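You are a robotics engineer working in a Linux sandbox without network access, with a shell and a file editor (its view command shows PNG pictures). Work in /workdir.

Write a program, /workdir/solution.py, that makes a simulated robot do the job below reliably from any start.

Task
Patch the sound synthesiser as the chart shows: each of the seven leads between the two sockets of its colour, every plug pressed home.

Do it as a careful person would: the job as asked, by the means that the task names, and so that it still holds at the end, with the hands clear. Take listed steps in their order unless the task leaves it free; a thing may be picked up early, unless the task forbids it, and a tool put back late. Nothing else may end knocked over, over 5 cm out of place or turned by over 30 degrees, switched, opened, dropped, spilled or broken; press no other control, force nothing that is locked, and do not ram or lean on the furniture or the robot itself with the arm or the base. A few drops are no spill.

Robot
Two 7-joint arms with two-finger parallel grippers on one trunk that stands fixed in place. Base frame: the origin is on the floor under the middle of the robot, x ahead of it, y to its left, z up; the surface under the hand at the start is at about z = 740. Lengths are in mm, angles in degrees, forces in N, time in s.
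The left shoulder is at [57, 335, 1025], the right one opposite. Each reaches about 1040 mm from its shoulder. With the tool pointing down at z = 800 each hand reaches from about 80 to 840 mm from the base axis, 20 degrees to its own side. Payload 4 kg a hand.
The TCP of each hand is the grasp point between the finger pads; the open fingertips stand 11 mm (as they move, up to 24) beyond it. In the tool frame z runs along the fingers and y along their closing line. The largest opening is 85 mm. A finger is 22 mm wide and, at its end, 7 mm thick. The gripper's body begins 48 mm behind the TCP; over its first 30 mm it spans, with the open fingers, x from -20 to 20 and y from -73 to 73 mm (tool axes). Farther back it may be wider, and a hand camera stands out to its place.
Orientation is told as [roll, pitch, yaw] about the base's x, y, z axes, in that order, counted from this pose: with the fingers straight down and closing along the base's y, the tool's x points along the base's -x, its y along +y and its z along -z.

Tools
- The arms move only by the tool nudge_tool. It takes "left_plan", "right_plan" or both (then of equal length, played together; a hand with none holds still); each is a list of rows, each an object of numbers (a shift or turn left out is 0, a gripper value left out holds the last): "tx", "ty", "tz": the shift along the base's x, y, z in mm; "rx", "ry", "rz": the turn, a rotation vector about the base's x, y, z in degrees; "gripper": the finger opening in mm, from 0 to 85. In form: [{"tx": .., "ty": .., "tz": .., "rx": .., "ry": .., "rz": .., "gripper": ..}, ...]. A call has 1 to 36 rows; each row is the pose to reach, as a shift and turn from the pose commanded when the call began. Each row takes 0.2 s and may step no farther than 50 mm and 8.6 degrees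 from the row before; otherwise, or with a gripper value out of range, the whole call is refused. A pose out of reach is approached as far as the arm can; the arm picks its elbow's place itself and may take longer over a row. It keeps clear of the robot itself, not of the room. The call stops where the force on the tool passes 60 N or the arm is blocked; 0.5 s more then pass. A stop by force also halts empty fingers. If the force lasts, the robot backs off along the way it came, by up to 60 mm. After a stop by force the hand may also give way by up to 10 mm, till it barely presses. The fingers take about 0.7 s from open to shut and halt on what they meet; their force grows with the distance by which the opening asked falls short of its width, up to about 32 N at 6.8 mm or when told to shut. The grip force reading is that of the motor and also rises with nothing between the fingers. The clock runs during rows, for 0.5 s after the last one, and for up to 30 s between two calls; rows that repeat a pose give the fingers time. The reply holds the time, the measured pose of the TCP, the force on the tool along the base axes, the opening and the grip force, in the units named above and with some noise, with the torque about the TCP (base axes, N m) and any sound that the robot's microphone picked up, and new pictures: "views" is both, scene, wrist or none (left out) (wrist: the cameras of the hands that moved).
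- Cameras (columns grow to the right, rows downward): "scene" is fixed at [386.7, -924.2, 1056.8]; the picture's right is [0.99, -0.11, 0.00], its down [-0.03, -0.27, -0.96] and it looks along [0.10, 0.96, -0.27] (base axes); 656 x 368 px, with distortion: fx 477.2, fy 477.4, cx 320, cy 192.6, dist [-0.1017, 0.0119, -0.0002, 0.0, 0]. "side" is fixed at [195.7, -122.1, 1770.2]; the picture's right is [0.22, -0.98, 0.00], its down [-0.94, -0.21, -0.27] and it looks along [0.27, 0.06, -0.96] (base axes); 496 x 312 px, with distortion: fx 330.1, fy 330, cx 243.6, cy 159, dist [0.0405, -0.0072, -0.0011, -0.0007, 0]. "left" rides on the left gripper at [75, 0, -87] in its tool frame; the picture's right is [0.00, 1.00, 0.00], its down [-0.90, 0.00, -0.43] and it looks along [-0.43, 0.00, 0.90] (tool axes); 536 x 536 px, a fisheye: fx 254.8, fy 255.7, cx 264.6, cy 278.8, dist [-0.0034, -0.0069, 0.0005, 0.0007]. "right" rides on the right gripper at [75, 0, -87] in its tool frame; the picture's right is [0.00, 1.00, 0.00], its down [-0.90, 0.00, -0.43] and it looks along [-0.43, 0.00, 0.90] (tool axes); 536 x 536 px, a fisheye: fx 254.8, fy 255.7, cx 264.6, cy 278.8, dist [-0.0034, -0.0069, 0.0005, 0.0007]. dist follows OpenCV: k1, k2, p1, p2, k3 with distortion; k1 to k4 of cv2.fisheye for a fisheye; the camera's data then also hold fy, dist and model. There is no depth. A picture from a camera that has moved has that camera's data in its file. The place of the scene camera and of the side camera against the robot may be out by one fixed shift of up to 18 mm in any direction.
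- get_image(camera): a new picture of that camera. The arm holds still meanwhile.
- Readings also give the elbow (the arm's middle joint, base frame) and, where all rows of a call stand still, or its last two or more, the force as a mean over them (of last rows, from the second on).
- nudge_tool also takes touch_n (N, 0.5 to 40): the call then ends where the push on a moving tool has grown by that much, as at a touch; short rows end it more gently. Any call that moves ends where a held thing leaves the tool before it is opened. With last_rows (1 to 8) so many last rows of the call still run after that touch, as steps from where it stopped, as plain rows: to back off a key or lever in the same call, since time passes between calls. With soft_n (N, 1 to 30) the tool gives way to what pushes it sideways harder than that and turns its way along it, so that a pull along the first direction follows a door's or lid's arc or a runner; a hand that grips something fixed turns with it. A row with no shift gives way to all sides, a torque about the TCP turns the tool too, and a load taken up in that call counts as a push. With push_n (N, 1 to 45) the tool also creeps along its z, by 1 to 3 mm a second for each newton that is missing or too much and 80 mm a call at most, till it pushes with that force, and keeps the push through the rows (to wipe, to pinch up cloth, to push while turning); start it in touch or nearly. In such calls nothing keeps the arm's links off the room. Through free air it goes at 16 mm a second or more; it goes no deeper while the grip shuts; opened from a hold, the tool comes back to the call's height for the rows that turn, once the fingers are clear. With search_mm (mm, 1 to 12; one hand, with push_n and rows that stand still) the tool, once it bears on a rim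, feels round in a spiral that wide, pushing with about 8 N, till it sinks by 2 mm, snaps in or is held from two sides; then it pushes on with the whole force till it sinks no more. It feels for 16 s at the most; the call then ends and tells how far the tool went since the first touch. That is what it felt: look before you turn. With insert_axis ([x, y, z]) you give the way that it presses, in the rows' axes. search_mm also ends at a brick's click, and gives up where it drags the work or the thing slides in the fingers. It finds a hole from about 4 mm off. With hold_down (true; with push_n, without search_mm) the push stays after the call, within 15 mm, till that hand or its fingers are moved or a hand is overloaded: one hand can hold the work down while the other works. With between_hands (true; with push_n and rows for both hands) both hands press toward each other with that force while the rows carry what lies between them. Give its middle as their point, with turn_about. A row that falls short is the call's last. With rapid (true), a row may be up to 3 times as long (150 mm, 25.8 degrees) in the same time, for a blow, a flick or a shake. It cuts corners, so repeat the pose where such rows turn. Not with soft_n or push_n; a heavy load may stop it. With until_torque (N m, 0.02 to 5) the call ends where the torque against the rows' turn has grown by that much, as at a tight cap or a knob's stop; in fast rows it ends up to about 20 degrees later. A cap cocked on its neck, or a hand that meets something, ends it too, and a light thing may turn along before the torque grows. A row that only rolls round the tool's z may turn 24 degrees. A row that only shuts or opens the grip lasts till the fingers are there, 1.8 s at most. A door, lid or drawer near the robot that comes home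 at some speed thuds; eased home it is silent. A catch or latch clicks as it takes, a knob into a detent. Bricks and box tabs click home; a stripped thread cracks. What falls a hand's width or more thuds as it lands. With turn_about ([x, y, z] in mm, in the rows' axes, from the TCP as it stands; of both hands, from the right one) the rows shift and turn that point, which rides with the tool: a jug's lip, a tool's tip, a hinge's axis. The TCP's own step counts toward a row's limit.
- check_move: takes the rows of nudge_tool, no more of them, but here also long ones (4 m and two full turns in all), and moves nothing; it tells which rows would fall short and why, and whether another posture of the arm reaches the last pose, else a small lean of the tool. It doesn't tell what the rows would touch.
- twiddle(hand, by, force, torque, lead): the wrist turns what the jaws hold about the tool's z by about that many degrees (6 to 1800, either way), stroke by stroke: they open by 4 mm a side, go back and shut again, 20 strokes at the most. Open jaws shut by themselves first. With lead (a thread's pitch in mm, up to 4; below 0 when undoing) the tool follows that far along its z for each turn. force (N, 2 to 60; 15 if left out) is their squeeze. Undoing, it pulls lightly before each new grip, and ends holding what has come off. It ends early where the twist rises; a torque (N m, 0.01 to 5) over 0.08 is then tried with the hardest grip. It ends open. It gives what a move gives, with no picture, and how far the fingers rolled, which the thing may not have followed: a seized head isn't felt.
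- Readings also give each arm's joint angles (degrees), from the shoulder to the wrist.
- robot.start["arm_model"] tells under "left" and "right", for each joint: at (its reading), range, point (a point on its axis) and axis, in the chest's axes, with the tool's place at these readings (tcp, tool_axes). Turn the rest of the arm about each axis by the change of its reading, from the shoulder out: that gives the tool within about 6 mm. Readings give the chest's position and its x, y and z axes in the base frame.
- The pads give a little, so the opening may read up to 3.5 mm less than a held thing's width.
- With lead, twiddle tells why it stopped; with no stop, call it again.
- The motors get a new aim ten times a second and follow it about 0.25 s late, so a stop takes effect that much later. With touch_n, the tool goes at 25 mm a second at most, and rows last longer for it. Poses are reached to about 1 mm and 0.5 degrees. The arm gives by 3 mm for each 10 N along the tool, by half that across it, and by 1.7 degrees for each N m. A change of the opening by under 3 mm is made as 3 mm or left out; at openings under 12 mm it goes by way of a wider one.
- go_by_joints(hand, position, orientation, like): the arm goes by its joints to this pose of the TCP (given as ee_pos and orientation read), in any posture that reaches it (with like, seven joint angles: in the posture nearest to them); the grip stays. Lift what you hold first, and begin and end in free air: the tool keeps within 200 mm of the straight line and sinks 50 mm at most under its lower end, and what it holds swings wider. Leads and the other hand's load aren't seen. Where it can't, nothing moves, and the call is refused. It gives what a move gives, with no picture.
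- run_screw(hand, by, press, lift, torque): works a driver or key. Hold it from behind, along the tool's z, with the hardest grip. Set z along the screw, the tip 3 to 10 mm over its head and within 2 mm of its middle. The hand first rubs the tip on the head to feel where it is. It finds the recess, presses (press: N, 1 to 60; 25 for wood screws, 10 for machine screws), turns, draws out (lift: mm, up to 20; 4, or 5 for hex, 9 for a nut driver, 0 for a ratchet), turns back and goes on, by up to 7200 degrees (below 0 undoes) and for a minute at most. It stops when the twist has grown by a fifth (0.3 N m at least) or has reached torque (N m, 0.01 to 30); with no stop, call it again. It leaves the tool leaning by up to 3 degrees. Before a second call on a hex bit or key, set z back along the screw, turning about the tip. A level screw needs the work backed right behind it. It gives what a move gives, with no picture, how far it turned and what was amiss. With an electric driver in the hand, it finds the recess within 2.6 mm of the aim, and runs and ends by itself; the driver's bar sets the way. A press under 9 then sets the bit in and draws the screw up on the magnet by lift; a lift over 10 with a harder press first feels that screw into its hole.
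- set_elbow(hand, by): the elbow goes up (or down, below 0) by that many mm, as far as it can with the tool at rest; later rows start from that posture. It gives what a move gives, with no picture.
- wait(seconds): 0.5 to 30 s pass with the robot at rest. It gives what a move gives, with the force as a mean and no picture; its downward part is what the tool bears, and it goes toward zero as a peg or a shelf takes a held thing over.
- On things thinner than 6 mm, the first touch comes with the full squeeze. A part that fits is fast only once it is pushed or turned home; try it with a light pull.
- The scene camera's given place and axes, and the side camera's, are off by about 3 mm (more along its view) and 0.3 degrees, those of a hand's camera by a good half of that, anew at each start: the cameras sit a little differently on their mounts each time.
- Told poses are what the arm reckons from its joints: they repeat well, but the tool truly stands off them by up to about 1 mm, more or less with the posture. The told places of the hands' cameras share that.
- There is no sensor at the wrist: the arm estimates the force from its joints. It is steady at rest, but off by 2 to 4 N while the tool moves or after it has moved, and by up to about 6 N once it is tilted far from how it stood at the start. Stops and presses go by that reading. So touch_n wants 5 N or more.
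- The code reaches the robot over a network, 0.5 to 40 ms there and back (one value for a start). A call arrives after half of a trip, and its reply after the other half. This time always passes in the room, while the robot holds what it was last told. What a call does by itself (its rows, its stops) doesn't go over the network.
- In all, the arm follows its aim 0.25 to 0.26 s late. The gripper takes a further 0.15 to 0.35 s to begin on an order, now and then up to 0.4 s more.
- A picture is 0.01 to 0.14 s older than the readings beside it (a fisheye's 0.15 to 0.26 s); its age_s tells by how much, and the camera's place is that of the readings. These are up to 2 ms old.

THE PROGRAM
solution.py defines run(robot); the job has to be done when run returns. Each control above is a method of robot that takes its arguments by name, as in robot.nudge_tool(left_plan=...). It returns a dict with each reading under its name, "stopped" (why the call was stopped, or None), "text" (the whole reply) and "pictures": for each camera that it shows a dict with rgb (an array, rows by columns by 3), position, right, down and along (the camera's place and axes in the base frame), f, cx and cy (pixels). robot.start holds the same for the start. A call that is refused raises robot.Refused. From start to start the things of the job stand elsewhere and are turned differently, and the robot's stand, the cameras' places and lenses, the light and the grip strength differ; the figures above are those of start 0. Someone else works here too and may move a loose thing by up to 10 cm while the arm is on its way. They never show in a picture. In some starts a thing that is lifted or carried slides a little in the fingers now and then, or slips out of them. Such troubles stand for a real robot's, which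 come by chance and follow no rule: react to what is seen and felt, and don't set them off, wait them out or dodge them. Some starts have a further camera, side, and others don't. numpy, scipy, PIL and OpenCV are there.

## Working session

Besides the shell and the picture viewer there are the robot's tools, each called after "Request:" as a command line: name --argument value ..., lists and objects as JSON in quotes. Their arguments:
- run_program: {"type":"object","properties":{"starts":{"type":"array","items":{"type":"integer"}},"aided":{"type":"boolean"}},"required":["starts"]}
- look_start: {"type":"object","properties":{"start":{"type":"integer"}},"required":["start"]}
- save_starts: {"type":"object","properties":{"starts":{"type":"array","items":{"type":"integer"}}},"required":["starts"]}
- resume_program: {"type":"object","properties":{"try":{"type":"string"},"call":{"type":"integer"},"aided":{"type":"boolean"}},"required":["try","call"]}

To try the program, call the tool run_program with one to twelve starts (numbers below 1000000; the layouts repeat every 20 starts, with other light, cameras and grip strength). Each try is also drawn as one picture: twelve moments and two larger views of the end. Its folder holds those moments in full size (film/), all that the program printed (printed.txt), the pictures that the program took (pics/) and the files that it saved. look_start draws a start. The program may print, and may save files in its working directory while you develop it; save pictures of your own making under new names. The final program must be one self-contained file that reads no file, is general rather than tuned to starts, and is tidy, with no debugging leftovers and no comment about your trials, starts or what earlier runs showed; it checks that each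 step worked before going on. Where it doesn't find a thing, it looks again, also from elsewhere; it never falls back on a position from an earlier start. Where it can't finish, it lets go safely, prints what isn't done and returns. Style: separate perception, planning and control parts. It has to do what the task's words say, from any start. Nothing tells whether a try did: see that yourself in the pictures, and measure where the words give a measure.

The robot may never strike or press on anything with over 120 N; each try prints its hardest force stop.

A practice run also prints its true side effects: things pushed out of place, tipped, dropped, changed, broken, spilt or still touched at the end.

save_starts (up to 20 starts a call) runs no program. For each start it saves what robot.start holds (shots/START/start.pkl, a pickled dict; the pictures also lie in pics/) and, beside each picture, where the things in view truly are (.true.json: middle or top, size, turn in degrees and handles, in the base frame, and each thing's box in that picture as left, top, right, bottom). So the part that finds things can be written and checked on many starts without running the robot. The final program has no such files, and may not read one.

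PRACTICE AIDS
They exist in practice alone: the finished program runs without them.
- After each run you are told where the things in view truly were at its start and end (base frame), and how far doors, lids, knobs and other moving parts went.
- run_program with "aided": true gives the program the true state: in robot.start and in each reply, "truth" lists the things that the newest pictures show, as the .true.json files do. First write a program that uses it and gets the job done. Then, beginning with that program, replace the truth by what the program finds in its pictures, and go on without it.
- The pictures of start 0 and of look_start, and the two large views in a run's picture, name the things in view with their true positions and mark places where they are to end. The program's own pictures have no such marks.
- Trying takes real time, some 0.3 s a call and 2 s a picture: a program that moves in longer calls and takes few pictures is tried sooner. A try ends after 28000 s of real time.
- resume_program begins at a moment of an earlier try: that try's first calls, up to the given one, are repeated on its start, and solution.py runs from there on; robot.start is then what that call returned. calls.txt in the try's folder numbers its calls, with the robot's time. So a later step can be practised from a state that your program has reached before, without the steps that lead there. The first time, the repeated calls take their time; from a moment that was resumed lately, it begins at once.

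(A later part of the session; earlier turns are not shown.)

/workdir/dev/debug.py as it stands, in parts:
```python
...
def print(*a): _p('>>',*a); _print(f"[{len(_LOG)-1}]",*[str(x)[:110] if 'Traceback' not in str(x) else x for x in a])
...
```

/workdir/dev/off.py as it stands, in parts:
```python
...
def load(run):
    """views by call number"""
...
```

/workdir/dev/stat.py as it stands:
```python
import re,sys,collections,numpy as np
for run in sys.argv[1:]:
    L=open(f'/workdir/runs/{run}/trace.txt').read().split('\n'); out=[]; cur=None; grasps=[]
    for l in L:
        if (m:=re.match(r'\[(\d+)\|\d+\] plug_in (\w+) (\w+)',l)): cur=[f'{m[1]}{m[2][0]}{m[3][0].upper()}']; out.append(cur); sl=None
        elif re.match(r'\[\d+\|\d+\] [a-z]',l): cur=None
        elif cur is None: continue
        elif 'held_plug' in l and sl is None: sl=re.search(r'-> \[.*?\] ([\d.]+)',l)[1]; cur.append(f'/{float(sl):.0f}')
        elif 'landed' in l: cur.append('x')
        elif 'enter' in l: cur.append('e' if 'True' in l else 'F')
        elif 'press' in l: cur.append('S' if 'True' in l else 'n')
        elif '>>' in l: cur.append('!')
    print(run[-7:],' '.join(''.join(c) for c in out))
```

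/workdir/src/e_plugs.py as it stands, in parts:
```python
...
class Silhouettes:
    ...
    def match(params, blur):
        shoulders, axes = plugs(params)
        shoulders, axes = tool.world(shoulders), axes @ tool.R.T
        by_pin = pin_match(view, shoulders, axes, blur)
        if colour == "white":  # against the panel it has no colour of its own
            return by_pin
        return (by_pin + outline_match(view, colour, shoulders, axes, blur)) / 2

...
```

```bash
cd /workdir; for r in 014 015 016 019; do for d in runs/${r}_*; do grep -h '  !\|>>' $d/trace.txt | grep -v 'snap $\|All seven' | cut -c1-150 | sed "s|^|${d#runs/} |"; done; done | head -90
```

```text
014_start0 [28|53] >> red lead: the hanging plug doesn't keep still
014_start0 [32|59] >> red lead: the hanging plug doesn't keep still
014_start0 [36|65] >> red lead: the hanging plug doesn't keep still
014_start0 [44|79] >> red lead: the plug has shifted in the fingers
014_start0 [55|98] >> red lead: the left fingers shut to 0.0 mm, not on a plug
014_start0 [60|106] >> red lead: the left hand fell short by 50 mm and 2 degrees
014_start0 [64|113] >> red lead: the hanging plug doesn't keep still
014_start0 [68|119] >> red lead: the hanging plug doesn't keep still
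014_start0 [76|131] >> red lead: the left fingers shut to 0.0 mm, not on a plug
014_start0 [82|141] >> red lead: the hanging plug doesn't keep still
014_start0 [86|147] >> red lead: the hanging plug doesn't keep still
014_start0 [90|152] >> red lead: the hanging plug doesn't keep still
014_start0 [94|159] >> red lead: the hanging plug doesn't keep still
014_start0 [98|165] >> red lead: the hanging plug doesn't keep still
014_start0 [102|170] >> red lead: the hanging plug doesn't keep still
014_start0 [106|176] >> red lead: the hanging plug doesn't keep still
014_start0 [110|182] >> red lead: the hanging plug doesn't keep still
014_start0 [114|188] >> red lead: the hanging plug doesn't keep still
014_start0 [118|194] >> red lead: the hanging plug doesn't keep still
014_start0 [122|200] >> red lead: the hanging plug doesn't keep still
014_start0 [126|206] >> red lead: the hanging plug doesn't keep still
014_start0 [134|220] >> red lead: the left fingers shut to 0.0 mm, not on a plug
014_start0 [144|238] >> red lead: the left fingers shut to 0.0 mm, not on a plug
014_start0 [154|254] >> red lead: the plug has shifted in the fingers
014_start0 [165|271] >> red lead: the plug has shifted in the fingers
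014_start0 [277|436]   ! pop 
014_start0 [280|441] >> orange lead: the plug has shifted in the fingers
014_start0 [282|444] >> orange lead: a plug isn't in its socket
014_start0 [286|451] >> orange lead: the hanging plug doesn't keep still
014_start0 [290|457] >> orange lead: the hanging plug doesn't keep still
014_start0 [351|554]   ! None stopped in row 14 (right hand): the held thing left the tool; the commanded pose is now the measured one
014_start0 [351|554] >> blue lead: stopped in row 14 (right hand): the held thing left the tool; the commanded pose is now the measured one
014_start0 [361|569] >> blue lead: no plug hangs from the lead
014_start0 [487|750]   ! None stopped in row 15 (left hand): the held thing left the tool; the commanded pose is now the measured one
014_start0 [487|750] >> green lead: stopped in row 15 (left hand): the held thing left the tool; the commanded pose is now the measured one
014_start0 [495|761] >> green lead: the left fingers shut to 0.0 mm, not on a plug
014_start0 [503|772] >> green lead: the left fingers shut to 0.0 mm, not on a plug
014_start0 [523|802] >> green lead: the plug has shifted in the fingers
014_start0 [529|810]   ! pop 
014_start0 [537|822] >> green lead: the hanging plug doesn't keep still
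014_start0 [541|828] >> green lead: the hanging plug doesn't keep still
014_start0 [606|930] >> white lead: the right fingers shut to 0.0 mm, not on a plug
014_start0 [614|943] >> white lead: the plug has shifted in the fingers
014_start0 [625|960] >> white lead: the plug has shifted in the fingers
014_start0 [636|978] >> white lead: the plug has shifted in the fingers
014_start0 [647|996] >> white lead: the plug has shifted in the fingers
014_start0 [660|1016] >> white lead: the plug has shifted in the fingers
014_start0 [671|1033] >> white lead: the plug has shifted in the fingers
014_start0 [682|1050] >> white lead: the plug has shifted in the fingers
014_start0 [693|1066] >> white lead: the plug has shifted in the fingers
014_start0 [704|1084] >> white lead: the plug has shifted in the fingers
014_start0 [717|1104] >> white lead: the plug has shifted in the fingers
014_start0 [728|1121] >> white lead: the plug has shifted in the fingers
014_start0 [739|1139] >> white lead: the plug has shifted in the fingers
014_start0 [750|1156] >> white lead: the plug has shifted in the fingers
014_start0 [797|1237] >> red lead: the hanging plug doesn't keep still
014_start0 [801|1244] >> red lead: the hanging plug doesn't keep still
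014_start0 [807|1252] >> red lead: the hanging plug doesn't keep still
014_start0 [811|1258] >> red lead: the hanging plug doesn't keep still
014_start0 [821|1273] >> red lead: the right fingers shut to 0.0 mm, not on a plug
014_start0 [827|1281] >> red lead: the hanging plug doesn't keep still
014_start0 [831|1287] >> red lead: the hanging plug doesn't keep still
014_start0 [835|1294] >> red lead: the hanging plug doesn't keep still
014_start0 [843|1307] >> red lead: the right fingers shut to 1.5 mm, not on a plug
014_start0 [849|1316] >> red lead: the hanging plug doesn't keep still
014_start0 [853|1322] >> red lead: the hanging plug doesn't keep still
014_start0 [863|1340] >> red lead: the plug has shifted in the fingers
014_start0 [874|1358] >> red lead: the left fingers shut to 0.0 mm, not on a plug
014_start0 [880|1368] >> red lead: the hanging plug doesn't keep still
014_start0 [888|1381] >> red lead: the left fingers shut to 0.0 mm, not on a plug
014_start0 [898|1397] >> red lead: the left fingers shut to 0.0 mm, not on a plug
014_start0 [906|1411] >> red lead: the left fingers shut to 0.0 mm, not on a plug
014_start0 [916|1427] >> red lead: the left fingers shut to 0.0 mm, not on a plug
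014_start0 [922|1436] >> red lead: the hanging plug doesn't keep still
014_start0 [930|1448] >> red lead: the left fingers shut to 0.0 mm, not on a plug
014_start0 [936|1457] >> red lead: the hanging plug doesn't keep still
014_start0 [944|1471] >> red lead: the plug has shifted in the fingers
014_start0 [955|1490] >> red lead: the left fingers shut to 0.0 mm, not on a plug
014_start0 [962|1502] >> red lead: the left hand fell short by 37 mm and 1 degrees
014_start0 [970|1516] >> red lead: the left fingers shut to 0.0 mm, not on a plug
014_start0 [1001|1572]   ! thud 
014_start0 [1012|1590] >> white lead: the right fingers shut to 0.0 mm, not on a plug
014_start0 [1020|1605] >> white lead: the plug has shifted in the fingers
014_start0 [1027|1616] >> white lead: the hanging plug doesn't keep still
014_start0 [1035|1629] >> white lead: the left fingers shut to 0.0 mm, not on a plug
014_start0 [1039|1635] >> white lead: the hanging plug doesn't keep still
014_start0 [1049|1651] >> white lead: the left fingers shut to 0.0 mm, not on a plug
014_start0 [1055|1660] >> white lead: the hanging plug doesn't keep still
014_start0 [1063|1673] >> white lead: the left fingers shut to 0.0 mm, not on a plug
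014_start0 [1073|1689] >> white lead: the left fingers shut to 0.0 mm, not on a plug
```

```bash
cd /workdir; for r in 016 019; do for d in runs/${r}_*; do grep -h '  !\|>>' $d/trace.txt | grep -v 'snap $\|All seven' | cut -c1-110 | sed "s|^|${d#runs/} |"; done; done | grep -v "016.*white" | head -60; grep -l "left the tool" runs/*/trace.txt
```

```text
016_start0 [29|44] >> The right arm keeps its posture: it found no way there; nothing moved
016_start0 [35|54] >> The right arm keeps its posture: it found no way there; nothing moved
016_start0 [47|69] >> The right arm keeps its posture: it found no way there; nothing moved
016_start12 [212|290] >> orange lead: a plug doesn't go home
016_start12 [410|556] >> green lead: the plug moved as it was taken
016_start5 [174|258]   ! None stopped in row 14 (right hand): the held thing left the tool; the commanded pose is now the
016_start5 [174|258] >> orange lead: stopped in row 14 (right hand): the held thing left the tool; the commanded pose is 
016_start5 [222|317]   ! None stopped in row 3 (left hand): it sank and bears again, or is held from two sides; the comma
016_start5 [543|733]   ! None stopped in row 1 (left hand): the held thing left the tool; the commanded pose is now the m
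016_start7 [106|168] >> yellow lead: the plug moved as it was taken
016_start7 [138|207]   ! None stopped in row 3 (right hand): it sank and bears again, or is held from two sides; the comm
016_start7 [139|208] >> yellow lead: the pin didn't go into its socket
016_start7 [627|857]   ! pop 
016_start7 [645|879] >> Stopped: the left hand fell short by 375 mm and 57 degrees
016_start7 [646|880] >> Stopped: the left hand fell short by 366 mm and 56 degrees
019_start21 [366|508] >> green lead: the plug moved as it was taken
019_start21 [474|651]   ! snap stopped in row 3 (left hand): it sank and bears again, or is held from two sides; the comma
019_start23 [86|121] >> red lead: a plug doesn't snap home, so it is put in again
019_start23 [299|415]   ! None stopped in row 3 (left hand): it sank and bears again, or is held from two sides; the comma
019_start23 [514|708] >> white lead: the plug has shifted in the fingers
019_start23 [520|716]   ! pop 
019_start23 [541|745] >> white lead: the plug moved as it was taken
019_start23 [558|765] >> white lead: the plug moved as it was taken
019_start23 [616|834]   ! None stopped in row 3 (left hand): it sank and bears again, or is held from two sides; the comma
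019_start23 [636|860] >> white lead: a plug doesn't snap home, so it is put in again
019_start26 [458|645]   ! snap stopped in row 3 (right hand): it sank and bears again, or is held from two sides; the comm
019_start28 [465|647]   ! None stopped in row 3 (left hand): it sank and bears again, or is held from two sides; the comma
019_start29 [216|299] >> orange lead: a plug doesn't snap home, so it is put in again
019_start29 [401|555] >> purple lead: a plug doesn't snap home, so it is put in again
019_start29 [554|769]   ! None stopped in row 3 (left hand): it sank and bears again, or is held from two sides; the comma
019_start30 [515|707]   ! None stopped in row 5 (left hand): the held thing left the tool; the commanded pose is now the m
019_start30 [517|710] >> white lead: a plug doesn't snap home, so it is put in again
019_start30 [531|724] >> white lead: the plug has shifted in the fingers
019_start30 [532|728]   ! pop 
019_start30 [537|733]   ! pop 
019_start30 [555|757] >> white lead: the left hand fell short by 58 mm and 4 degrees
019_start30 [568|773] >> white lead: the plug moved as it was taken
019_start30 [593|807] >> white lead: the plug has shifted in the fingers
019_start30 [601|818]   ! pop 
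019_start30 [628|850] >> white lead: the plug moved as it was taken
019_start30 [667|897] >> green lead: the right fingers shut to 2.5 mm, not on a plug
019_start30 [675|908]   ! pop 
019_start30 [696|936]   ! None stopped in row 15 (right hand): the force on the tool passed its limit at 60 N (the reading
019_start30 [696|936] >> green lead: stopped in row 15 (right hand): the force on the tool passed its limit at 60 N (the r
019_start30 [750|1019] >> green lead: the left fingers shut to 0.0 mm, not on a plug
019_start30 [756|1028]   ! pop 
019_start30 [784|1068]   ! thud 
019_start30 [784|1068] >> green lead: no plug was found hanging from the lead
019_start30 [796|1077] >> green lead: no plug of the lead lies within reach
019_start30 [808|1086] >> green lead: no plug of the lead lies within reach
019_start30 [820|1094] >> green lead: no plug of the lead lies within reach
019_start30 [832|1103] >> green lead: no plug of the lead lies within reach
019_start30 [832|1103] >> dev abort
runs/013_start5/trace.txt
runs/014_start0/trace.txt
runs/014_start12/trace.txt
runs/015_start12/trace.txt
runs/015_start5/trace.txt
runs/016_start5/trace.txt
runs/019_start30/trace.txt
```

```bash
cd /workdir; for d in 013_start5 014_start0 014_start12 015_start12 015_start5 016_start5; do echo == $d; grep -B3 -A5 "! None stopped.*left the tool" runs/$d/trace.txt | grep -v 'swing\|>>.*left the' | cut -c1-140 | head -18; done
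```

```text
== 013_start5
== 014_start0
[348|548]    air_grasp gap 117 rpy [ -3. -37. -28.]
[350|551]    close_on left w 11.2 f 31.9 [ 9.7 -0.  32.1] 35 at [ 470.4 -224.8  877.7]
[350|551] hand_over blue left
[351|554]   ! None stopped in row 14 (right hand): the held thing left the tool; the commanded pose is now the measured one
[351|554] hand_over blue left
[353|557]    hanging_plug None
[355|559]    hanging_plug None
[357|561]    hanging_plug None
--
[484|742]    air_grasp gap 116 rpy [  5. -33.  27.]
[486|746]    close_on right w 11.2 f 31.5 [ 9.3  0.  31.8] 35 at [458.   96.8 873.7]
[486|746] hand_over green right
[487|750]   ! None stopped in row 15 (left hand): the held thing left the tool; the commanded pose is now the measured one
[487|750] hand_over green right
[489|753]    hanging_plug 1 1.03 off [  59.9 -100.6  -23.8] tilt 14 err [ 105.4 -131.2  -17.1] tilt 13/-7
[491|755]    hanging_plug 2 0.60 off [ 42.1 -38.5   6.4] tilt 19 err [ 21.7 -49.2  -4.3] tilt 25/-19
[491|755]    air_grasp gap 45 rpy [-16. -50. -23.]
== 014_start12
[296|379] plug_in yellow left (1, 1)
[298|381] >> yellow lead: the panel isn't to be seen
[298|381] hand_over yellow right
[299|382]   ! None stopped in row 1 (left hand): the held thing left the tool; the commanded pose is now the measured one
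[299|382] hand_over yellow right
[301|385]    take_posture right [-12  38 -81 133  96  48  80]
[303|390]    hanging_plug 1 0.96 off [ 15.5 -94.7 -11. ] tilt 40 err [ -8.9 -33.6 -15.3] tilt 48/120
[305|392]    hanging_plug None
== 015_start12
[86|118]    moved_along_sight landed -0.5 [-0.4  0.   0.8] err [-1.8  0.9  1.2] tilt 16/164
[88|119]    held_plug 0.78 [ 2.4  0.6 35.2] 33.6 -> [ 2.3  0.9 35.1] 33.6 err [-1.3  1.2  0.6] tilt 16/163
[88|119]    aim [0.2 0.9 0.3]
[92|139]   ! None stopped in row 3 (right hand): the held thing left the tool; the commanded pose is now the measured one
[92|139]    press 18.0 [ 28.9 -53.3 -16. ] False
[92|139]    enter True fwd/left/z [ -4.    5.6 -15.5] F [-0.4, 0.9, 0.8] err [-9.6  2.7  0.9] tilt 73/-98
[94|142]    press 22.0 [ -5.6   4.3 -16. ] False
[97|145]    standing_plug yellow (2, 0) h 0.5 m 0.50
[97|145] >> yellow lead: a plug isn't in its socket
== 015_start5
== 016_start5
[172|254]    close_on right w 11.2 f 35.0 [10.4 -0.  32. ] 37 at [407.3  51.2 877.7]
[173|254]    held_plug 0.62 [10.4 -0.  32. ] 37.1 -> [ 9.8  0.3 31.2] 37.1 err [-0.7  0.3  0.9] tilt 18/-128
[173|254] plug_in orange right (3, 0)
[174|258]   ! None stopped in row 14 (right hand): the held thing left the tool; the commanded pose is now the measured one
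[174|258] hand_over orange left
[178|264]    hanging_plug 1 0.95 off [-3.7 40.8 -9.8] tilt 25 err [  7.7  30.4 -13.5] tilt 24/-132
[182|268]    hanging_plug 1 0.95 off [ 1.1  7.4 -2. ] tilt 21 err [ 5.8 12.2 -6.8] tilt 21/-133
--
[538|725]    standing_plug red (0, 0) h None
[538|725] face_socket white left (0, 0)
[540|728]    standing_plug red (0, 0) h None
[543|733]   ! None stopped in row 1 (left hand): the held thing left the tool; the commanded pose is now the measured one
[543|733]    close_on left w 10.8 f 34.8 [ 7.5  0.  40.7] 35 at [541.3  27.6 800.3]
[545|736]    press 23.0 [ 76.2 206.9  -6.5] False
[548|739]    standing_plug red (0, 0) h None
[548|739]    standing_plug yellow (2, 0) h 0.0
[548|739]    standing_plug yellow (1, 1) h 1.0
```

```bash
cd /workdir; cat > dev/moved.py <<'E'
import sys,pickle,re,numpy as np,glob
for run in sys.argv[1:]:
  for d in sorted(glob.glob(f'/workdir/runs/{run}*')):
    log=pickle.load(open(d+'/log.pkl','rb')); T=open(d+'/trace.txt').read().split('\n'); first={}; out={}
    pick={}
    for l in T:
        if (m:=re.match(r'\[(\d+)\|\d+\] pick_up (\w+)',l)): pick.setdefault(m[2],int(m[1]))
    for i,(n,k,o) in enumerate(log):
        for t in o.get('truth',[]):
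            nm=t['name']
            if 'plug' in nm: continue
            if 'lead' in nm and i>pick.get(nm.split()[0],1e9)+5: continue
            c=np.array(t['centre']); first.setdefault(nm,c); dd=np.linalg.norm(c-first[nm])
            if dd>8 and nm not in out: out[nm]=(i,round(dd))
    print(d.split('/')[-1],out)
E
python3 dev/moved.py 015 016 019
```

```text
015_start0 {}
015_start12 {}
015_start5 {'blue patch lead': (118, 62), 'orange patch lead': (118, 50)}
015_start7 {}
016_start0 {}
016_start12 {'green patch lead': (298, 82)}
016_start5 {'purple patch lead': (15, 17)}
016_start7 {'green patch lead': (335, 19)}
019_start21 {}
019_start22 {}
019_start23 {}
019_start24 {}
019_start26 {}
019_start28 {}
019_start29 {}
019_start30 {}
```

```bash
cd /workdir; python3 dev/stat.py $(ls runs | grep ^019) | sed 's|/[0-9][0-9]|/|g'; sed -n '/^\[50[0-9]/,/^\[54[0-9]/p' runs/019_start30/trace.txt | cut -c1-150 | head -50
```

```text
start21 50rR/eS 61rL/ennS 124yR/eS 135yL/eS 181oR/eS 192oL/eS 238bL/eS 248bR/eS 296pR/eS 305pL/xenS 377gR/eS 389gL/eS 440wR/xeS 454wL/xxxSen
start22 50rR/xennS 79rL/xxxeS 142yR/eS 153yL/eS 204oR/xxxenS 236oL/eS 282bL/eS 293bR/xxeS 354pR/xenS 376pL/eS 426gR/eS 437gL/eS 495wR/eS 506wL/xxxe
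start23 51rR/eS 62rL/ennn 86rL/e 149yR/eS 160yL/eS 205oR/eS 216oL/enS 279bL/xxxnenS 311bR/eS 359pR/eS 370pL/ennS 435gR/eS 446gL/enS 503wR/eS 512wL/! 573wR/xxeS 593wL/xxxnennn 636wL/e
start24 52rR/enS 68rL/eS 119yR/eS 128yL/eS 184oR/eS 195oL/eS 247bL/enS 265bR/e 322pR/eS 331pL/e 386gR/eS 396gL/xeS 459wR/eS 468wL/eS
start26 46rR/eS 55rL/eS 102yR/eS 111yL/enS 165oR/eS 176oL/enS 232bL/xxenS 261bR/eS 313pR/eS 322pL/eS 374gR/eS 383gL/eS 439wR/xxxSen 463wL/e
start28 50rR/eS 60rL/eS 107yR/eS 116yL/eS 164oR/eS 175oL/ennS 239bL/eS 250bR/eS 302pR/eS 313pL/xenS 372gR/eS 381gL/eS 433wR/eS 443wL/xxxneS
start29 52rR/eS 63rL/eS 113yR/xenS 133yL/eS 190oR/ennn 216oR/e 234oL/enS 295bL/eS 306bR/eS 355pR/xe 376pL/ennn 401pL/e 458gR/eS 468gL/eS 520wR/enS 537wL/xxxne
start30 50rR/xeS 65rL/eS 116yR/eS 127yL/enS 180oR/xennS 210oL/enS 265bL/eS 274bR/eS 329pR/e 345pL/eS 394gR/e 410gL/xennS 477wR/eS 488wL/e 517wL/xx! 579wR/eS 591wL/! 639wR/eS 695gR! 696gR/e 712gL/xxxnenn!
[500|690]    press 22.0 [-0.2 -0.1 -9.7] False
[503|692]    standing_plug white (4, 2) h 3.1
[506|696]    close_on left w 11.2 f 26.7 [ 9.8 -0.  32.7] 35 at [ 435.8 -143.9  800.4]
[508|699]    press 24.0 [ -0.1  -0.6 -12.7] False
[511|702]    standing_plug white (4, 2) h 0.0
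[514|706]    close_on left w 11.6 f 26.7 [ 9.7 -0.  33. ] 35 at [ 435.8 -143.9  797.3]
[515|707]   ! None stopped in row 5 (left hand): the held thing left the tool; the commanded pose is now the measured one
[515|707]    press 30.0 [ -0.7   0.9 -12.5] False
[515|707] pull_out white left (4, 2)
[517|710] >> white lead: a plug doesn't snap home, so it is put in again
[517|710] plug_in white left (4, 2)
[519|712]    held_plug 0.62 [ 9.7 -0.  33. ] 35.0 -> [ 8.8 -0.6 31.8] 35.0 
[519|712]    cord_near 159.0
[519|712]    aim [0.  0.  0.9]
[523|717]    moved_along_sight landed -15.5 [-2.1  0.   4.6] 
[525|718]    held_plug 0.45 [ 6.8 -0.5 36.3] 35.0 -> [ 7.  -0.7 36.2] 36.3 
[525|718]    cord_near 84.0
[525|718]    aim [0. 0. 1.]
[529|723]    moved_along_sight landed -11.9 [-2.   0.   4.6] 
[531|724]    held_plug 0.62 [ 5.  -0.7 40.7] 36.3 -> [ 3.5 -1.2 39. ] 35.5 
[531|724] >> white lead: the plug has shifted in the fingers
[531|724] unplug white right (5, 0)
[531|724] face_socket white right (5, 0)
[532|728]   ! pop 
[533|728]    standing_plug white (5, 0) h 0.0
[536|732]    close_on right w 11.2 f 27.0 [ 9.7 -0.  32.9] 35 at [ 392.2 -185.   797.3]
[536|732] pull_out white right (5, 0)
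[537|733]   ! pop 
[538|735] hand_over white right
[545|746]    hanging_plug 1 0.92 off [-55.1  -6.7   6.2] tilt 28 
```

```bash
cd /workdir; cat runs/021_start23/printed.txt | cut -c1-200; cat dev/ed.py; cat dev/mock.py | head -80
```

```text
0 0 14:5,-2/0.2,-0.1 18:6,-2/0.1,-0.1 22:8,-2/-0.1,-0.3 26:10,-3/-0.2,-0.6
18 0 14:2,-2/0.7,-0.1 18:0,-1/0.4,-0.5 22:-2,-1/0.4,-0.4 26:-1,-1/0.6,-0.7
0 1.2 14:4,-4/-0.4,-1.3 18:3,-4/-0.7,-1.5 22:4,-4/0.1,-1.0 26:5,-4/-0.3,-5.0 SNAP
18 1.2 14:-1,-4/0.3,-1.4 18:-2,-5/0.4,-0.6 22:-1,-7/0.4,-0.9 26:-5,-5/0.4,-4.2 SNAP
0 0 14:1,-1/-0.0,-0.6 18:2,-1/-0.1,-1.1 22:2,-3/0.2,-0.6 26:2,-4/-0.8,-5.4 SNAP
28 0 14:-3,-4/0.3,-0.7 18:-4,-5/0.7,-0.4 22:-4,-4/0.8,-0.3 26:-4,-4/0.7,-0.5
12 1.2 14:3,-3/0.4,-1.4 SNAP
18 0 14:2,-3/0.5,-1.9 18:0,-2/0.3,-4.4 SNAP
0 1.2 14:2,-1/-0.6,-2.2 18:3,-1/-0.4,-4.4 SNAP
28 1.2 14:-3,-1/0.6,-0.2 18:-2,-1/0.8,-0.2 22:-5,-1/0.6,-0.3 26:-6,-2/0.8,-0.4
[209] done
def sub(p,old,new,cnt=1):
    p='/workdir/src/'+p; s=open(p).read(); assert s.count(old)>=1,(p,old); open(p,'w').write(s.replace(old,new) if cnt==0 else s.replace(old,new,cnt))
def block(p,a,b,new):
    p='/workdir/src/'+p; s=open(p).read(); i=s.index(a); j=s.index(b,i+1) if b else len(s); open(p,'w').write(s[:i]+new+s[j:])
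exec(open('dev/off.py').read())
import collections
np.set_printoptions(precision=0)
LAY=json.load(open('dev/layouts.json'))
PATCH={'red': [(0, 0), (1, 0)], 'yellow': [(1, 1), (2, 0)], 'orange': [(2, 1), (3, 0)], 'blue': [(0, 1), (3, 1)], 'purple': [(3, 2), (4, 0)], 'green': [(1, 2), (4, 1)], 'white': [(4, 2), (5, 0)]}
_hp=hang_pose
class Mock:
    class Refused(Exception): pass
    def __init__(s,i):
        s.start=pickle.load(open(f'shots/{i}/start.pkl','rb')); s.i=i
        s.R={h:Reach(h,s.start['arm_model'][h],np.array(s.start['chest position'])) for h in HANDS}
        s.q={h:np.radians(s.start[h+'_joint angles']) for h in HANDS}; s.w=dict.fromkeys(HANDS,85.); s.t=0; s.notes=[]; s.where=''; s.n=0; s.gbj=[]; s.cmd={h:tpose(s.start,h) for h in HANDS}
        s.mingap=(1e9,'')
    def state(s):
        o=dict(stopped=None,time=s.t)
        for h in HANDS:
            T=s.cmd[h]; o[h+'_ee_pos']=T.p.tolist(); o[h+'_orientation']=Rotation.from_matrix(T.R@TOOL_DOWN.T).as_euler('xyz',degrees=True).tolist()
            o[h+'_joint angles']=np.degrees(s.q[h]).tolist(); o[h+'_width']=s.w[h]; o[h+'_contact_force']=[0,0,0]
        return o
    def links(s,h):
        T,P,A=s.R[h]._chain(s.q[h]); f=np.linspace(0,1,7)[:,None]
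        return np.r_[P[1]+f*(P[3]-P[1]),P[3]+f*(P[5]-P[3]),P[5]+f*(T.world(-130*Z)-P[5])]
    def nudge_tool(s,**k):
        s.n+=1; st=dict(s.cmd); N=0
        hs=[h for h in HANDS if h+'_plan' in k]; N=len(k[hs[0]+'_plan'])
        for j in range(N):
            for h in hs:
                r=k[h+'_plan'][j]
                T=Pose(st[h].p+[r.get(a,0) for a in('tx','ty','tz')],Rotation.from_rotvec([r.get(a,0) for a in('rx','ry','rz')],degrees=True).as_matrix()@st[h].R)
                d,a=s.cmd[h].gap(T); assert d<50 and a<8.6,(d,a)
                s.q[h],e=s.R[h]._solve(s.q[h],T); s.cmd[h]=T
                if e>0.03: s.notes.append(f'{s.where} {h} short {e:.2f} {T.p} {np.degrees(s.q[h])}'); s.cmd[h]=s.R[h]._chain(s.q[h])[0]
                if 'gripper' in r: s.w[h]=r['gripper'] or 11.2
                c=s.job.room.clearance(T) if s.job.room.panel else 99
                if c<(-1 if s.where.startswith(('plug_in','pick_up')) else 5): s.notes.append(f'{s.where} {h} clearance {c:.0f} {T.p}')
            g=min(np.linalg.norm(s.links('left')[:,None]-s.links('right'),axis=2).min()-100,hand_gap(**s.cmd))
            if g<s.mingap[0]: s.mingap=(g,s.where)
        s.t+=0.2*N+0.5
        return s.state()
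    def wait(s,seconds):
        s.t+=seconds; return s.state()
    def go_by_joints(s,hand,position,orientation,like):
        q,e=s.R[hand]._solve(np.radians(like),s.cmd[hand]); s.t+=2
        dev=max(s.R[hand]._chain(s.q[hand]+f*(q-s.q[hand]))[0].gap(s.cmd[hand])[0] for f in (.25,.5,.75))
        s.gbj.append(f"{s.where}:{hand[0]}:{dev:.0f}"); s.q[hand]=q
        if e>0.02: s.notes.append(f'{s.where} gbj fails')
        return s.state()
def lay(L,c):
    for x in L['plugs'][c]:
        if c in('purple','white'): yield Plug(np.array(x[:3]),np.array(x[3:]),1.); continue
        a=np.cross(Z,x[3:]); centre=np.array(x[:3])-10*np.array(x[3:]); y=L['plugs'][c][0][1]-L['panel'][1]
        if abs(y)>130 and a[1]*y>0: a=-a
        yield Plug(centre+10*a,a,1.)
def sim(i):
    L=LAY[str(i)]; m=Mock(i); job=Job(m); m.job=job; g=globals()
    job.room.panel=panel_pose(*L['panel']); ch=chart_pose(*L['chart']) if i!=9 else chart_pose(*job.room.panel.world((171,-87,-45)),-10,27)
    class V: position=np.zeros(3)
    Arms.look=lambda s,h:V
    g['find_chart']=lambda *a:ch; g['read_chart']=lambda *a:PATCH
    g['lying_plugs']=lambda v,c,around,reach,least=0:[p for p in lay(L,c) if reach>300 or np.linalg.norm(p.middle-around)<reach]
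    g['clutter_beside']=lambda *a:0
    g['hanging_plug']=lambda v,c,around:Plug(around+([-5,5,-16] if len(v)==1 else [0,0,-13]),unit([-.27,0,-1]) if any(fit_to_insert(x) for x in job.grips.values()) else -Z,1.); g['swing']=lambda *a:0.
    g['held_plug']=lambda o,c,gs,other=None:Plug(gs.shoulder,gs.axis,1.)
    g['standing_plug']=lambda *a:0.
    Job.panel_in=lambda s,v:s.room.panel
    def ent(s,h,so,yaw):
        s.cramped.add(so); s.arms.move([{h:upright(s.grips[h],s.room.socket(so)+6*Z,yaw)}]); return s.arms.pose(h).shifted(8*Z)
    Job.enter=ent
    def press(s,h,f,search=None):
        s.move([{h:s.pose(h).shifted(-6*Z)}]); s.snaps+=1; return s.pose(h)
    Arms.press=press
    g['hang_pose']=lambda a,b,c,d:_hp(a,b,c,int(os.environ.get('AT',0)))
    for n in 'study_chart survey pick_up hand_over put_down plug_in unplug inspect finish'.split():
        def mk(n,f):
            def w(*a):
                m.where=n+'/'+(job.colour or '')[:3]; return f(*a)
            return w
        setattr(job,n,mk(n,getattr(job,n)))
    job.find_synthesiser=lambda:None
    try: job.do(); job.finish()
```

```bash
cd /workdir; python3 - <<'E'
import json,numpy as np,glob
L=json.load(open('dev/layouts.json'))
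for i in range(20):
    l=L[str(i)]; P=np.array([p[:3] for c in l['plugs'].values() for p in c])
    names={}
    for f in glob.glob(f'shots/{i}/pics/*.true.json'):
        for t in json.load(open(f))['things']:
            if 'plug' not in t['name'] and 'lead' not in t['name']: names[t['name']]=np.round(t['centre'][:2]).astype(int).tolist()
    print(i,np.round(l['panel']).astype(int),'plugs x',int(P[:,0].min()),int(P[:,0].max()),'y',int(P[:,1].min()),int(P[:,1].max()),names)
E
```

```text
0 [560 -69 785  -1] plugs x 392 712 y -331 220 {}
1 [441 -90 785  -2] plugs x 244 570 y -382 166 {}
2 [606 -48 785   1] plugs x 405 708 y -324 232 {}
3 [ 530 -114  785    8] plugs x 341 617 y -381 165 {}
4 [488 -62 785  10] plugs x 293 599 y -363 216 {}
5 [ 499 -105  785   -4] plugs x 287 608 y -339 182 {}
6 [ 587 -165  785   -2] plugs x 383 786 y -421 110 {}
7 [531  41 785   6] plugs x 321 628 y -235 317 {}
8 [519  12 785  -1] plugs x 337 622 y -279 262 {}
9 [ 466 -114  785    8] plugs x 298 692 y -363 159 {}
10 [468 -62 785   0] plugs x 281 594 y -332 213 {}
11 [526 -64 785  -2] plugs x 295 653 y -307 206 {}
12 [434   6 785   7] plugs x 196 534 y -257 273 {}
13 [ 465 -106  785    2] plugs x 246 653 y -374 176 {}
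14 [543 -97 785  -4] plugs x 337 747 y -351 216 {}
15 [548  17 785   1] plugs x 381 715 y -286 268 {}
16 [523 -55 785   0] plugs x 339 603 y -336 246 {}
17 [619  62 785   5] plugs x 411 719 y -203 323 {}
18 [ 568 -115  785   -4] plugs x 369 783 y -365 131 {}
19 [ 540 -156  785   -7] plugs x 318 627 y -447 133 {}
```

```bash
cd /workdir; sed -n '/^\[75[0-9]/,/^\[79[0-9]/p' runs/019_start30/trace.txt | cut -c1-150 | head -40; python3 - <<'E'
import pickle,numpy as np
log=pickle.load(open('/workdir/runs/019_start30/log.pkl','rb'))
for i in range(755,798):
    n,k,o=log[i]
    t=[(x['name'],x['centre']) for x in o.get('truth',[]) if 'green' in x['name']]
    if n!='wait': print(i,n[:5],o.get('left_ee_pos'),o.get('left_width'),o.get('right_ee_pos'),o.get('right_width'),o.get('heard'),t)
E
```

```text
[750|1019] >> green lead: the left fingers shut to 0.0 mm, not on a plug
[750|1019] unplug green right (4, 1)
[750|1019] face_socket green right (4, 1)
[752|1022]    standing_plug green (4, 1) h 0.5
[755|1027]    close_on right w 10.8 f 26.1 [ 9.   0.  33.4] 35 at [ 380.6 -122.3  797.8]
[755|1027] pull_out green right (4, 1)
[756|1028]   ! pop 
[757|1031] hand_over green right
[761|1038]    hanging_plug None
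[765|1041]    hanging_plug None
[769|1047]    hanging_plug None
[773|1050]    hanging_plug None
[777|1056]    hanging_plug None
[781|1060]    hanging_plug None
[781|1060] put_down green
[784|1068]   ! thud 
[784|1068] >> green lead: no plug was found hanging from the lead
[784|1068] pick_up green
[784|1068] survey green
[796|1077] >> green lead: no plug of the lead lies within reach
755 nudge [430.0, 299.9, 980.1] 26.0 [368.8, -121.3, 817.3] 10.8 None [('green patch lead', [372.0, -76.0, 836.0]), ('green plug', [381.0, -123.0, 795.0]), ('green plug', [424.0, 22.0, 791.0])]
756 nudge [430.1, 299.9, 980.0] 26.0 [369.5, -119.4, 847.0] 10.8 pop [('green patch lead', [365.0, -66.0, 861.0]), ('green plug', [382.0, -121.0, 825.0]), ('green plug', [421.0, 26.0, 791.0])]
757 nudge [430.1, 299.9, 980.0] 26.0 [368.1, -121.7, 1170.1] 10.8 None [('green patch lead', [361.0, -100.0, 1093.0]), ('green plug', [380.0, -124.0, 1148.0]), ('green plug', [374.0, -70.0, 932.0])]
758 nudge [373.8, -110.2, 944.5] 85.1 [371.0, -252.8, 1162.2] 10.8 None [('green patch lead', [357.0, -252.0, 1084.0]), ('green plug', [374.0, -249.0, 1137.0]), ('green plug', [349.0, -238.0, 923.0])]
759 get_i None None None None None [('green patch lead', [357.0, -252.0, 1084.0]), ('green plug', [374.0, -249.0, 1137.0]), ('green plug', [349.0, -239.0, 923.0])]
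761 get_i None None None None None [('green patch lead', [357.0, -253.0, 1084.0]), ('green plug', [374.0, -249.0, 1137.0]), ('green plug', [349.0, -243.0, 922.0])]
763 get_i None None None None None [('green patch lead', [357.0, -254.0, 1084.0]), ('green plug', [374.0, -249.0, 1137.0]), ('green plug', [350.0, -247.0, 921.0])]
765 get_i None None None None None [('green patch lead', [358.0, -254.0, 1084.0]), ('green plug', [374.0, -249.0, 1137.0]), ('green plug', [350.0, -247.0, 921.0])]
766 nudge [356.2, -98.3, 965.4] 85.1 [370.8, -253.0, 1162.2] 10.8 None [('green patch lead', [357.0, -255.0, 1083.0]), ('green plug', [373.0, -249.0, 1137.0]), ('green plug', [349.0, -247.0, 921.0])]
767 get_i None None None None None [('green patch lead', [357.0, -255.0, 1083.0]), ('green plug', [373.0, -249.0, 1137.0]), ('green plug', [349.0, -247.0, 921.0])]
769 get_i None None None None None [('green patch lead', [357.0, -255.0, 1083.0]), ('green plug', [373.0, -249.0, 1137.0]), ('green plug', [349.0, -247.0, 921.0])]
771 get_i None None None None None [('green patch lead', [357.0, -255.0, 1083.0]), ('green plug', [373.0, -249.0, 1137.0]), ('green plug', [349.0, -247.0, 921.0])]
773 get_i None None None None None [('green patch lead', [357.0, -255.0, 1083.0]), ('green plug', [373.0, -249.0, 1137.0]), ('green plug', [349.0, -248.0, 921.0])]
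774 nudge [337.0, -90.9, 985.1] 85.1 [370.8, -252.9, 1162.2] 10.8 None [('green patch lead', [357.0, -255.0, 1083.0]), ('green plug', [373.0, -249.0, 1137.0]), ('green plug', [349.0, -247.0, 921.0])]
775 get_i None None None None None [('green patch lead', [357.0, -255.0, 1083.0]), ('green plug', [373.0, -249.0, 1137.0]), ('green plug', [349.0, -247.0, 921.0])]
777 get_i None None None None None [('green patch lead', [357.0, -255.0, 1083.0]), ('green plug', [373.0, -249.0, 1137.0]), ('green plug', [349.0, -247.0, 921.0])]
779 get_i None None None None None [('green patch lead', [357.0, -255.0, 1083.0]), ('green plug', [373.0, -249.0, 1137.0]), ('green plug', [349.0, -248.0, 921.0])]
781 get_i None None None None None [('green patch lead', [357.0, -255.0, 1083.0]), ('green plug', [373.0, -249.0, 1137.0]), ('green plug', [349.0, -247.0, 921.0])]
782 nudge [430.7, 300.3, 979.9] 85.1 [217.7, -249.6, 791.2] 10.8 None [('green patch lead', [254.0, -226.0, 802.0]), ('green plug', [209.0, -252.0, 767.0]), ('green plug', [261.0, -231.0, 748.0])]
783 nudge [430.6, 300.2, 979.8] 85.1 [217.7, -249.5, 791.1] 44.1 None [('green patch lead', [242.0, -227.0, 722.0]), ('green plug', [209.0, -210.0, 581.0]), ('green plug', [310.0, -237.0, 747.0])]
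784 nudge [430.6, 300.3, 979.8] 85.1 [239.5, -237.6, 867.1] 44.1 thud [('green patch lead', [250.0, -366.0, 18.0]), ('green plug', [225.0, -389.0, 7.0]), ('green plug', [145.0, -317.0, 6.0])]
785 nudge [400.1, 242.8, 984.5] 85.1 [400.5, -337.8, 984.6] 85.1 None [('green patch lead', [252.0, -367.0, 16.0]), ('green plug', [227.0, -394.0, 7.0]), ('green plug', [145.0, -317.0, 6.0])]
786 get_i None None None None None [('green patch lead', [252.0, -367.0, 16.0]), ('green plug', [227.0, -394.0, 7.0]), ('green plug', [145.0, -317.0, 6.0])]
787 get_i None None None None None [('green patch lead', [252.0, -367.0, 16.0]), ('green plug', [227.0, -394.0, 7.0]), ('green plug', [145.0, -317.0, 6.0])]
788 nudge [330.4, 62.5, 973.7] 85.1 [330.8, -156.5, 973.9] 85.1 None [('green patch lead', [252.0, -366.0, 18.0]), ('green plug', [229.0, -397.0, 7.0]), ('green plug', [145.0, -317.0, 6.0])]
789 get_i None None None None None [('green patch lead', [252.0, -366.0, 18.0]), ('green plug', [229.0, -397.0, 7.0]), ('green plug', [145.0, -317.0, 6.0])]
790 get_i None None None None None [('green patch lead', [252.0, -366.0, 18.0]), ('green plug', [229.0, -397.0, 7.0]), ('green plug', [145.0, -317.0, 6.0])]
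791 nudge [520.9, 283.7, 1014.4] 85.1 [520.1, -377.5, 1014.3] 85.1 None [('green patch lead', [252.0, -366.0, 18.0]), ('green plug', [229.0, -397.0, 7.0]), ('green plug', [145.0, -317.0, 6.0])]
792 get_i None None None None None [('green patch lead', [252.0, -366.0, 18.0]), ('green plug', [229.0, -397.0, 7.0]), ('green plug', [145.0, -317.0, 6.0])]
793 get_i None None None None None [('green patch lead', [252.0, -366.0, 18.0]), ('green plug', [229.0, -397.0, 7.0]), ('green plug', [145.0, -317.0, 6.0])]
794 nudge [320.4, 352.6, 1003.8] 85.1 [321.0, -446.4, 1004.5] 85.1 None [('green patch lead', [252.0, -366.0, 18.0]), ('green plug', [229.0, -397.0, 7.0]), ('green plug', [145.0, -317.0, 6.0])]
795 get_i None None None None None [('green patch lead', [252.0, -366.0, 18.0]), ('green plug', [229.0, -397.0, 7.0]), ('green plug', [145.0, -317.0, 6.0])]
796 get_i None None None None None [('green patch lead', [252.0, -366.0, 18.0]), ('green plug', [229.0, -397.0, 7.0]), ('green plug', [145.0, -317.0, 6.0])]
797 nudge [400.4, 242.7, 984.6] 85.1 [400.5, -337.2, 984.7] 85.1 None [('green patch lead', [252.0, -366.0, 18.0]), ('green plug', [229.0, -397.0, 7.0]), ('green plug', [145.0, -317.0, 6.0])]
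```

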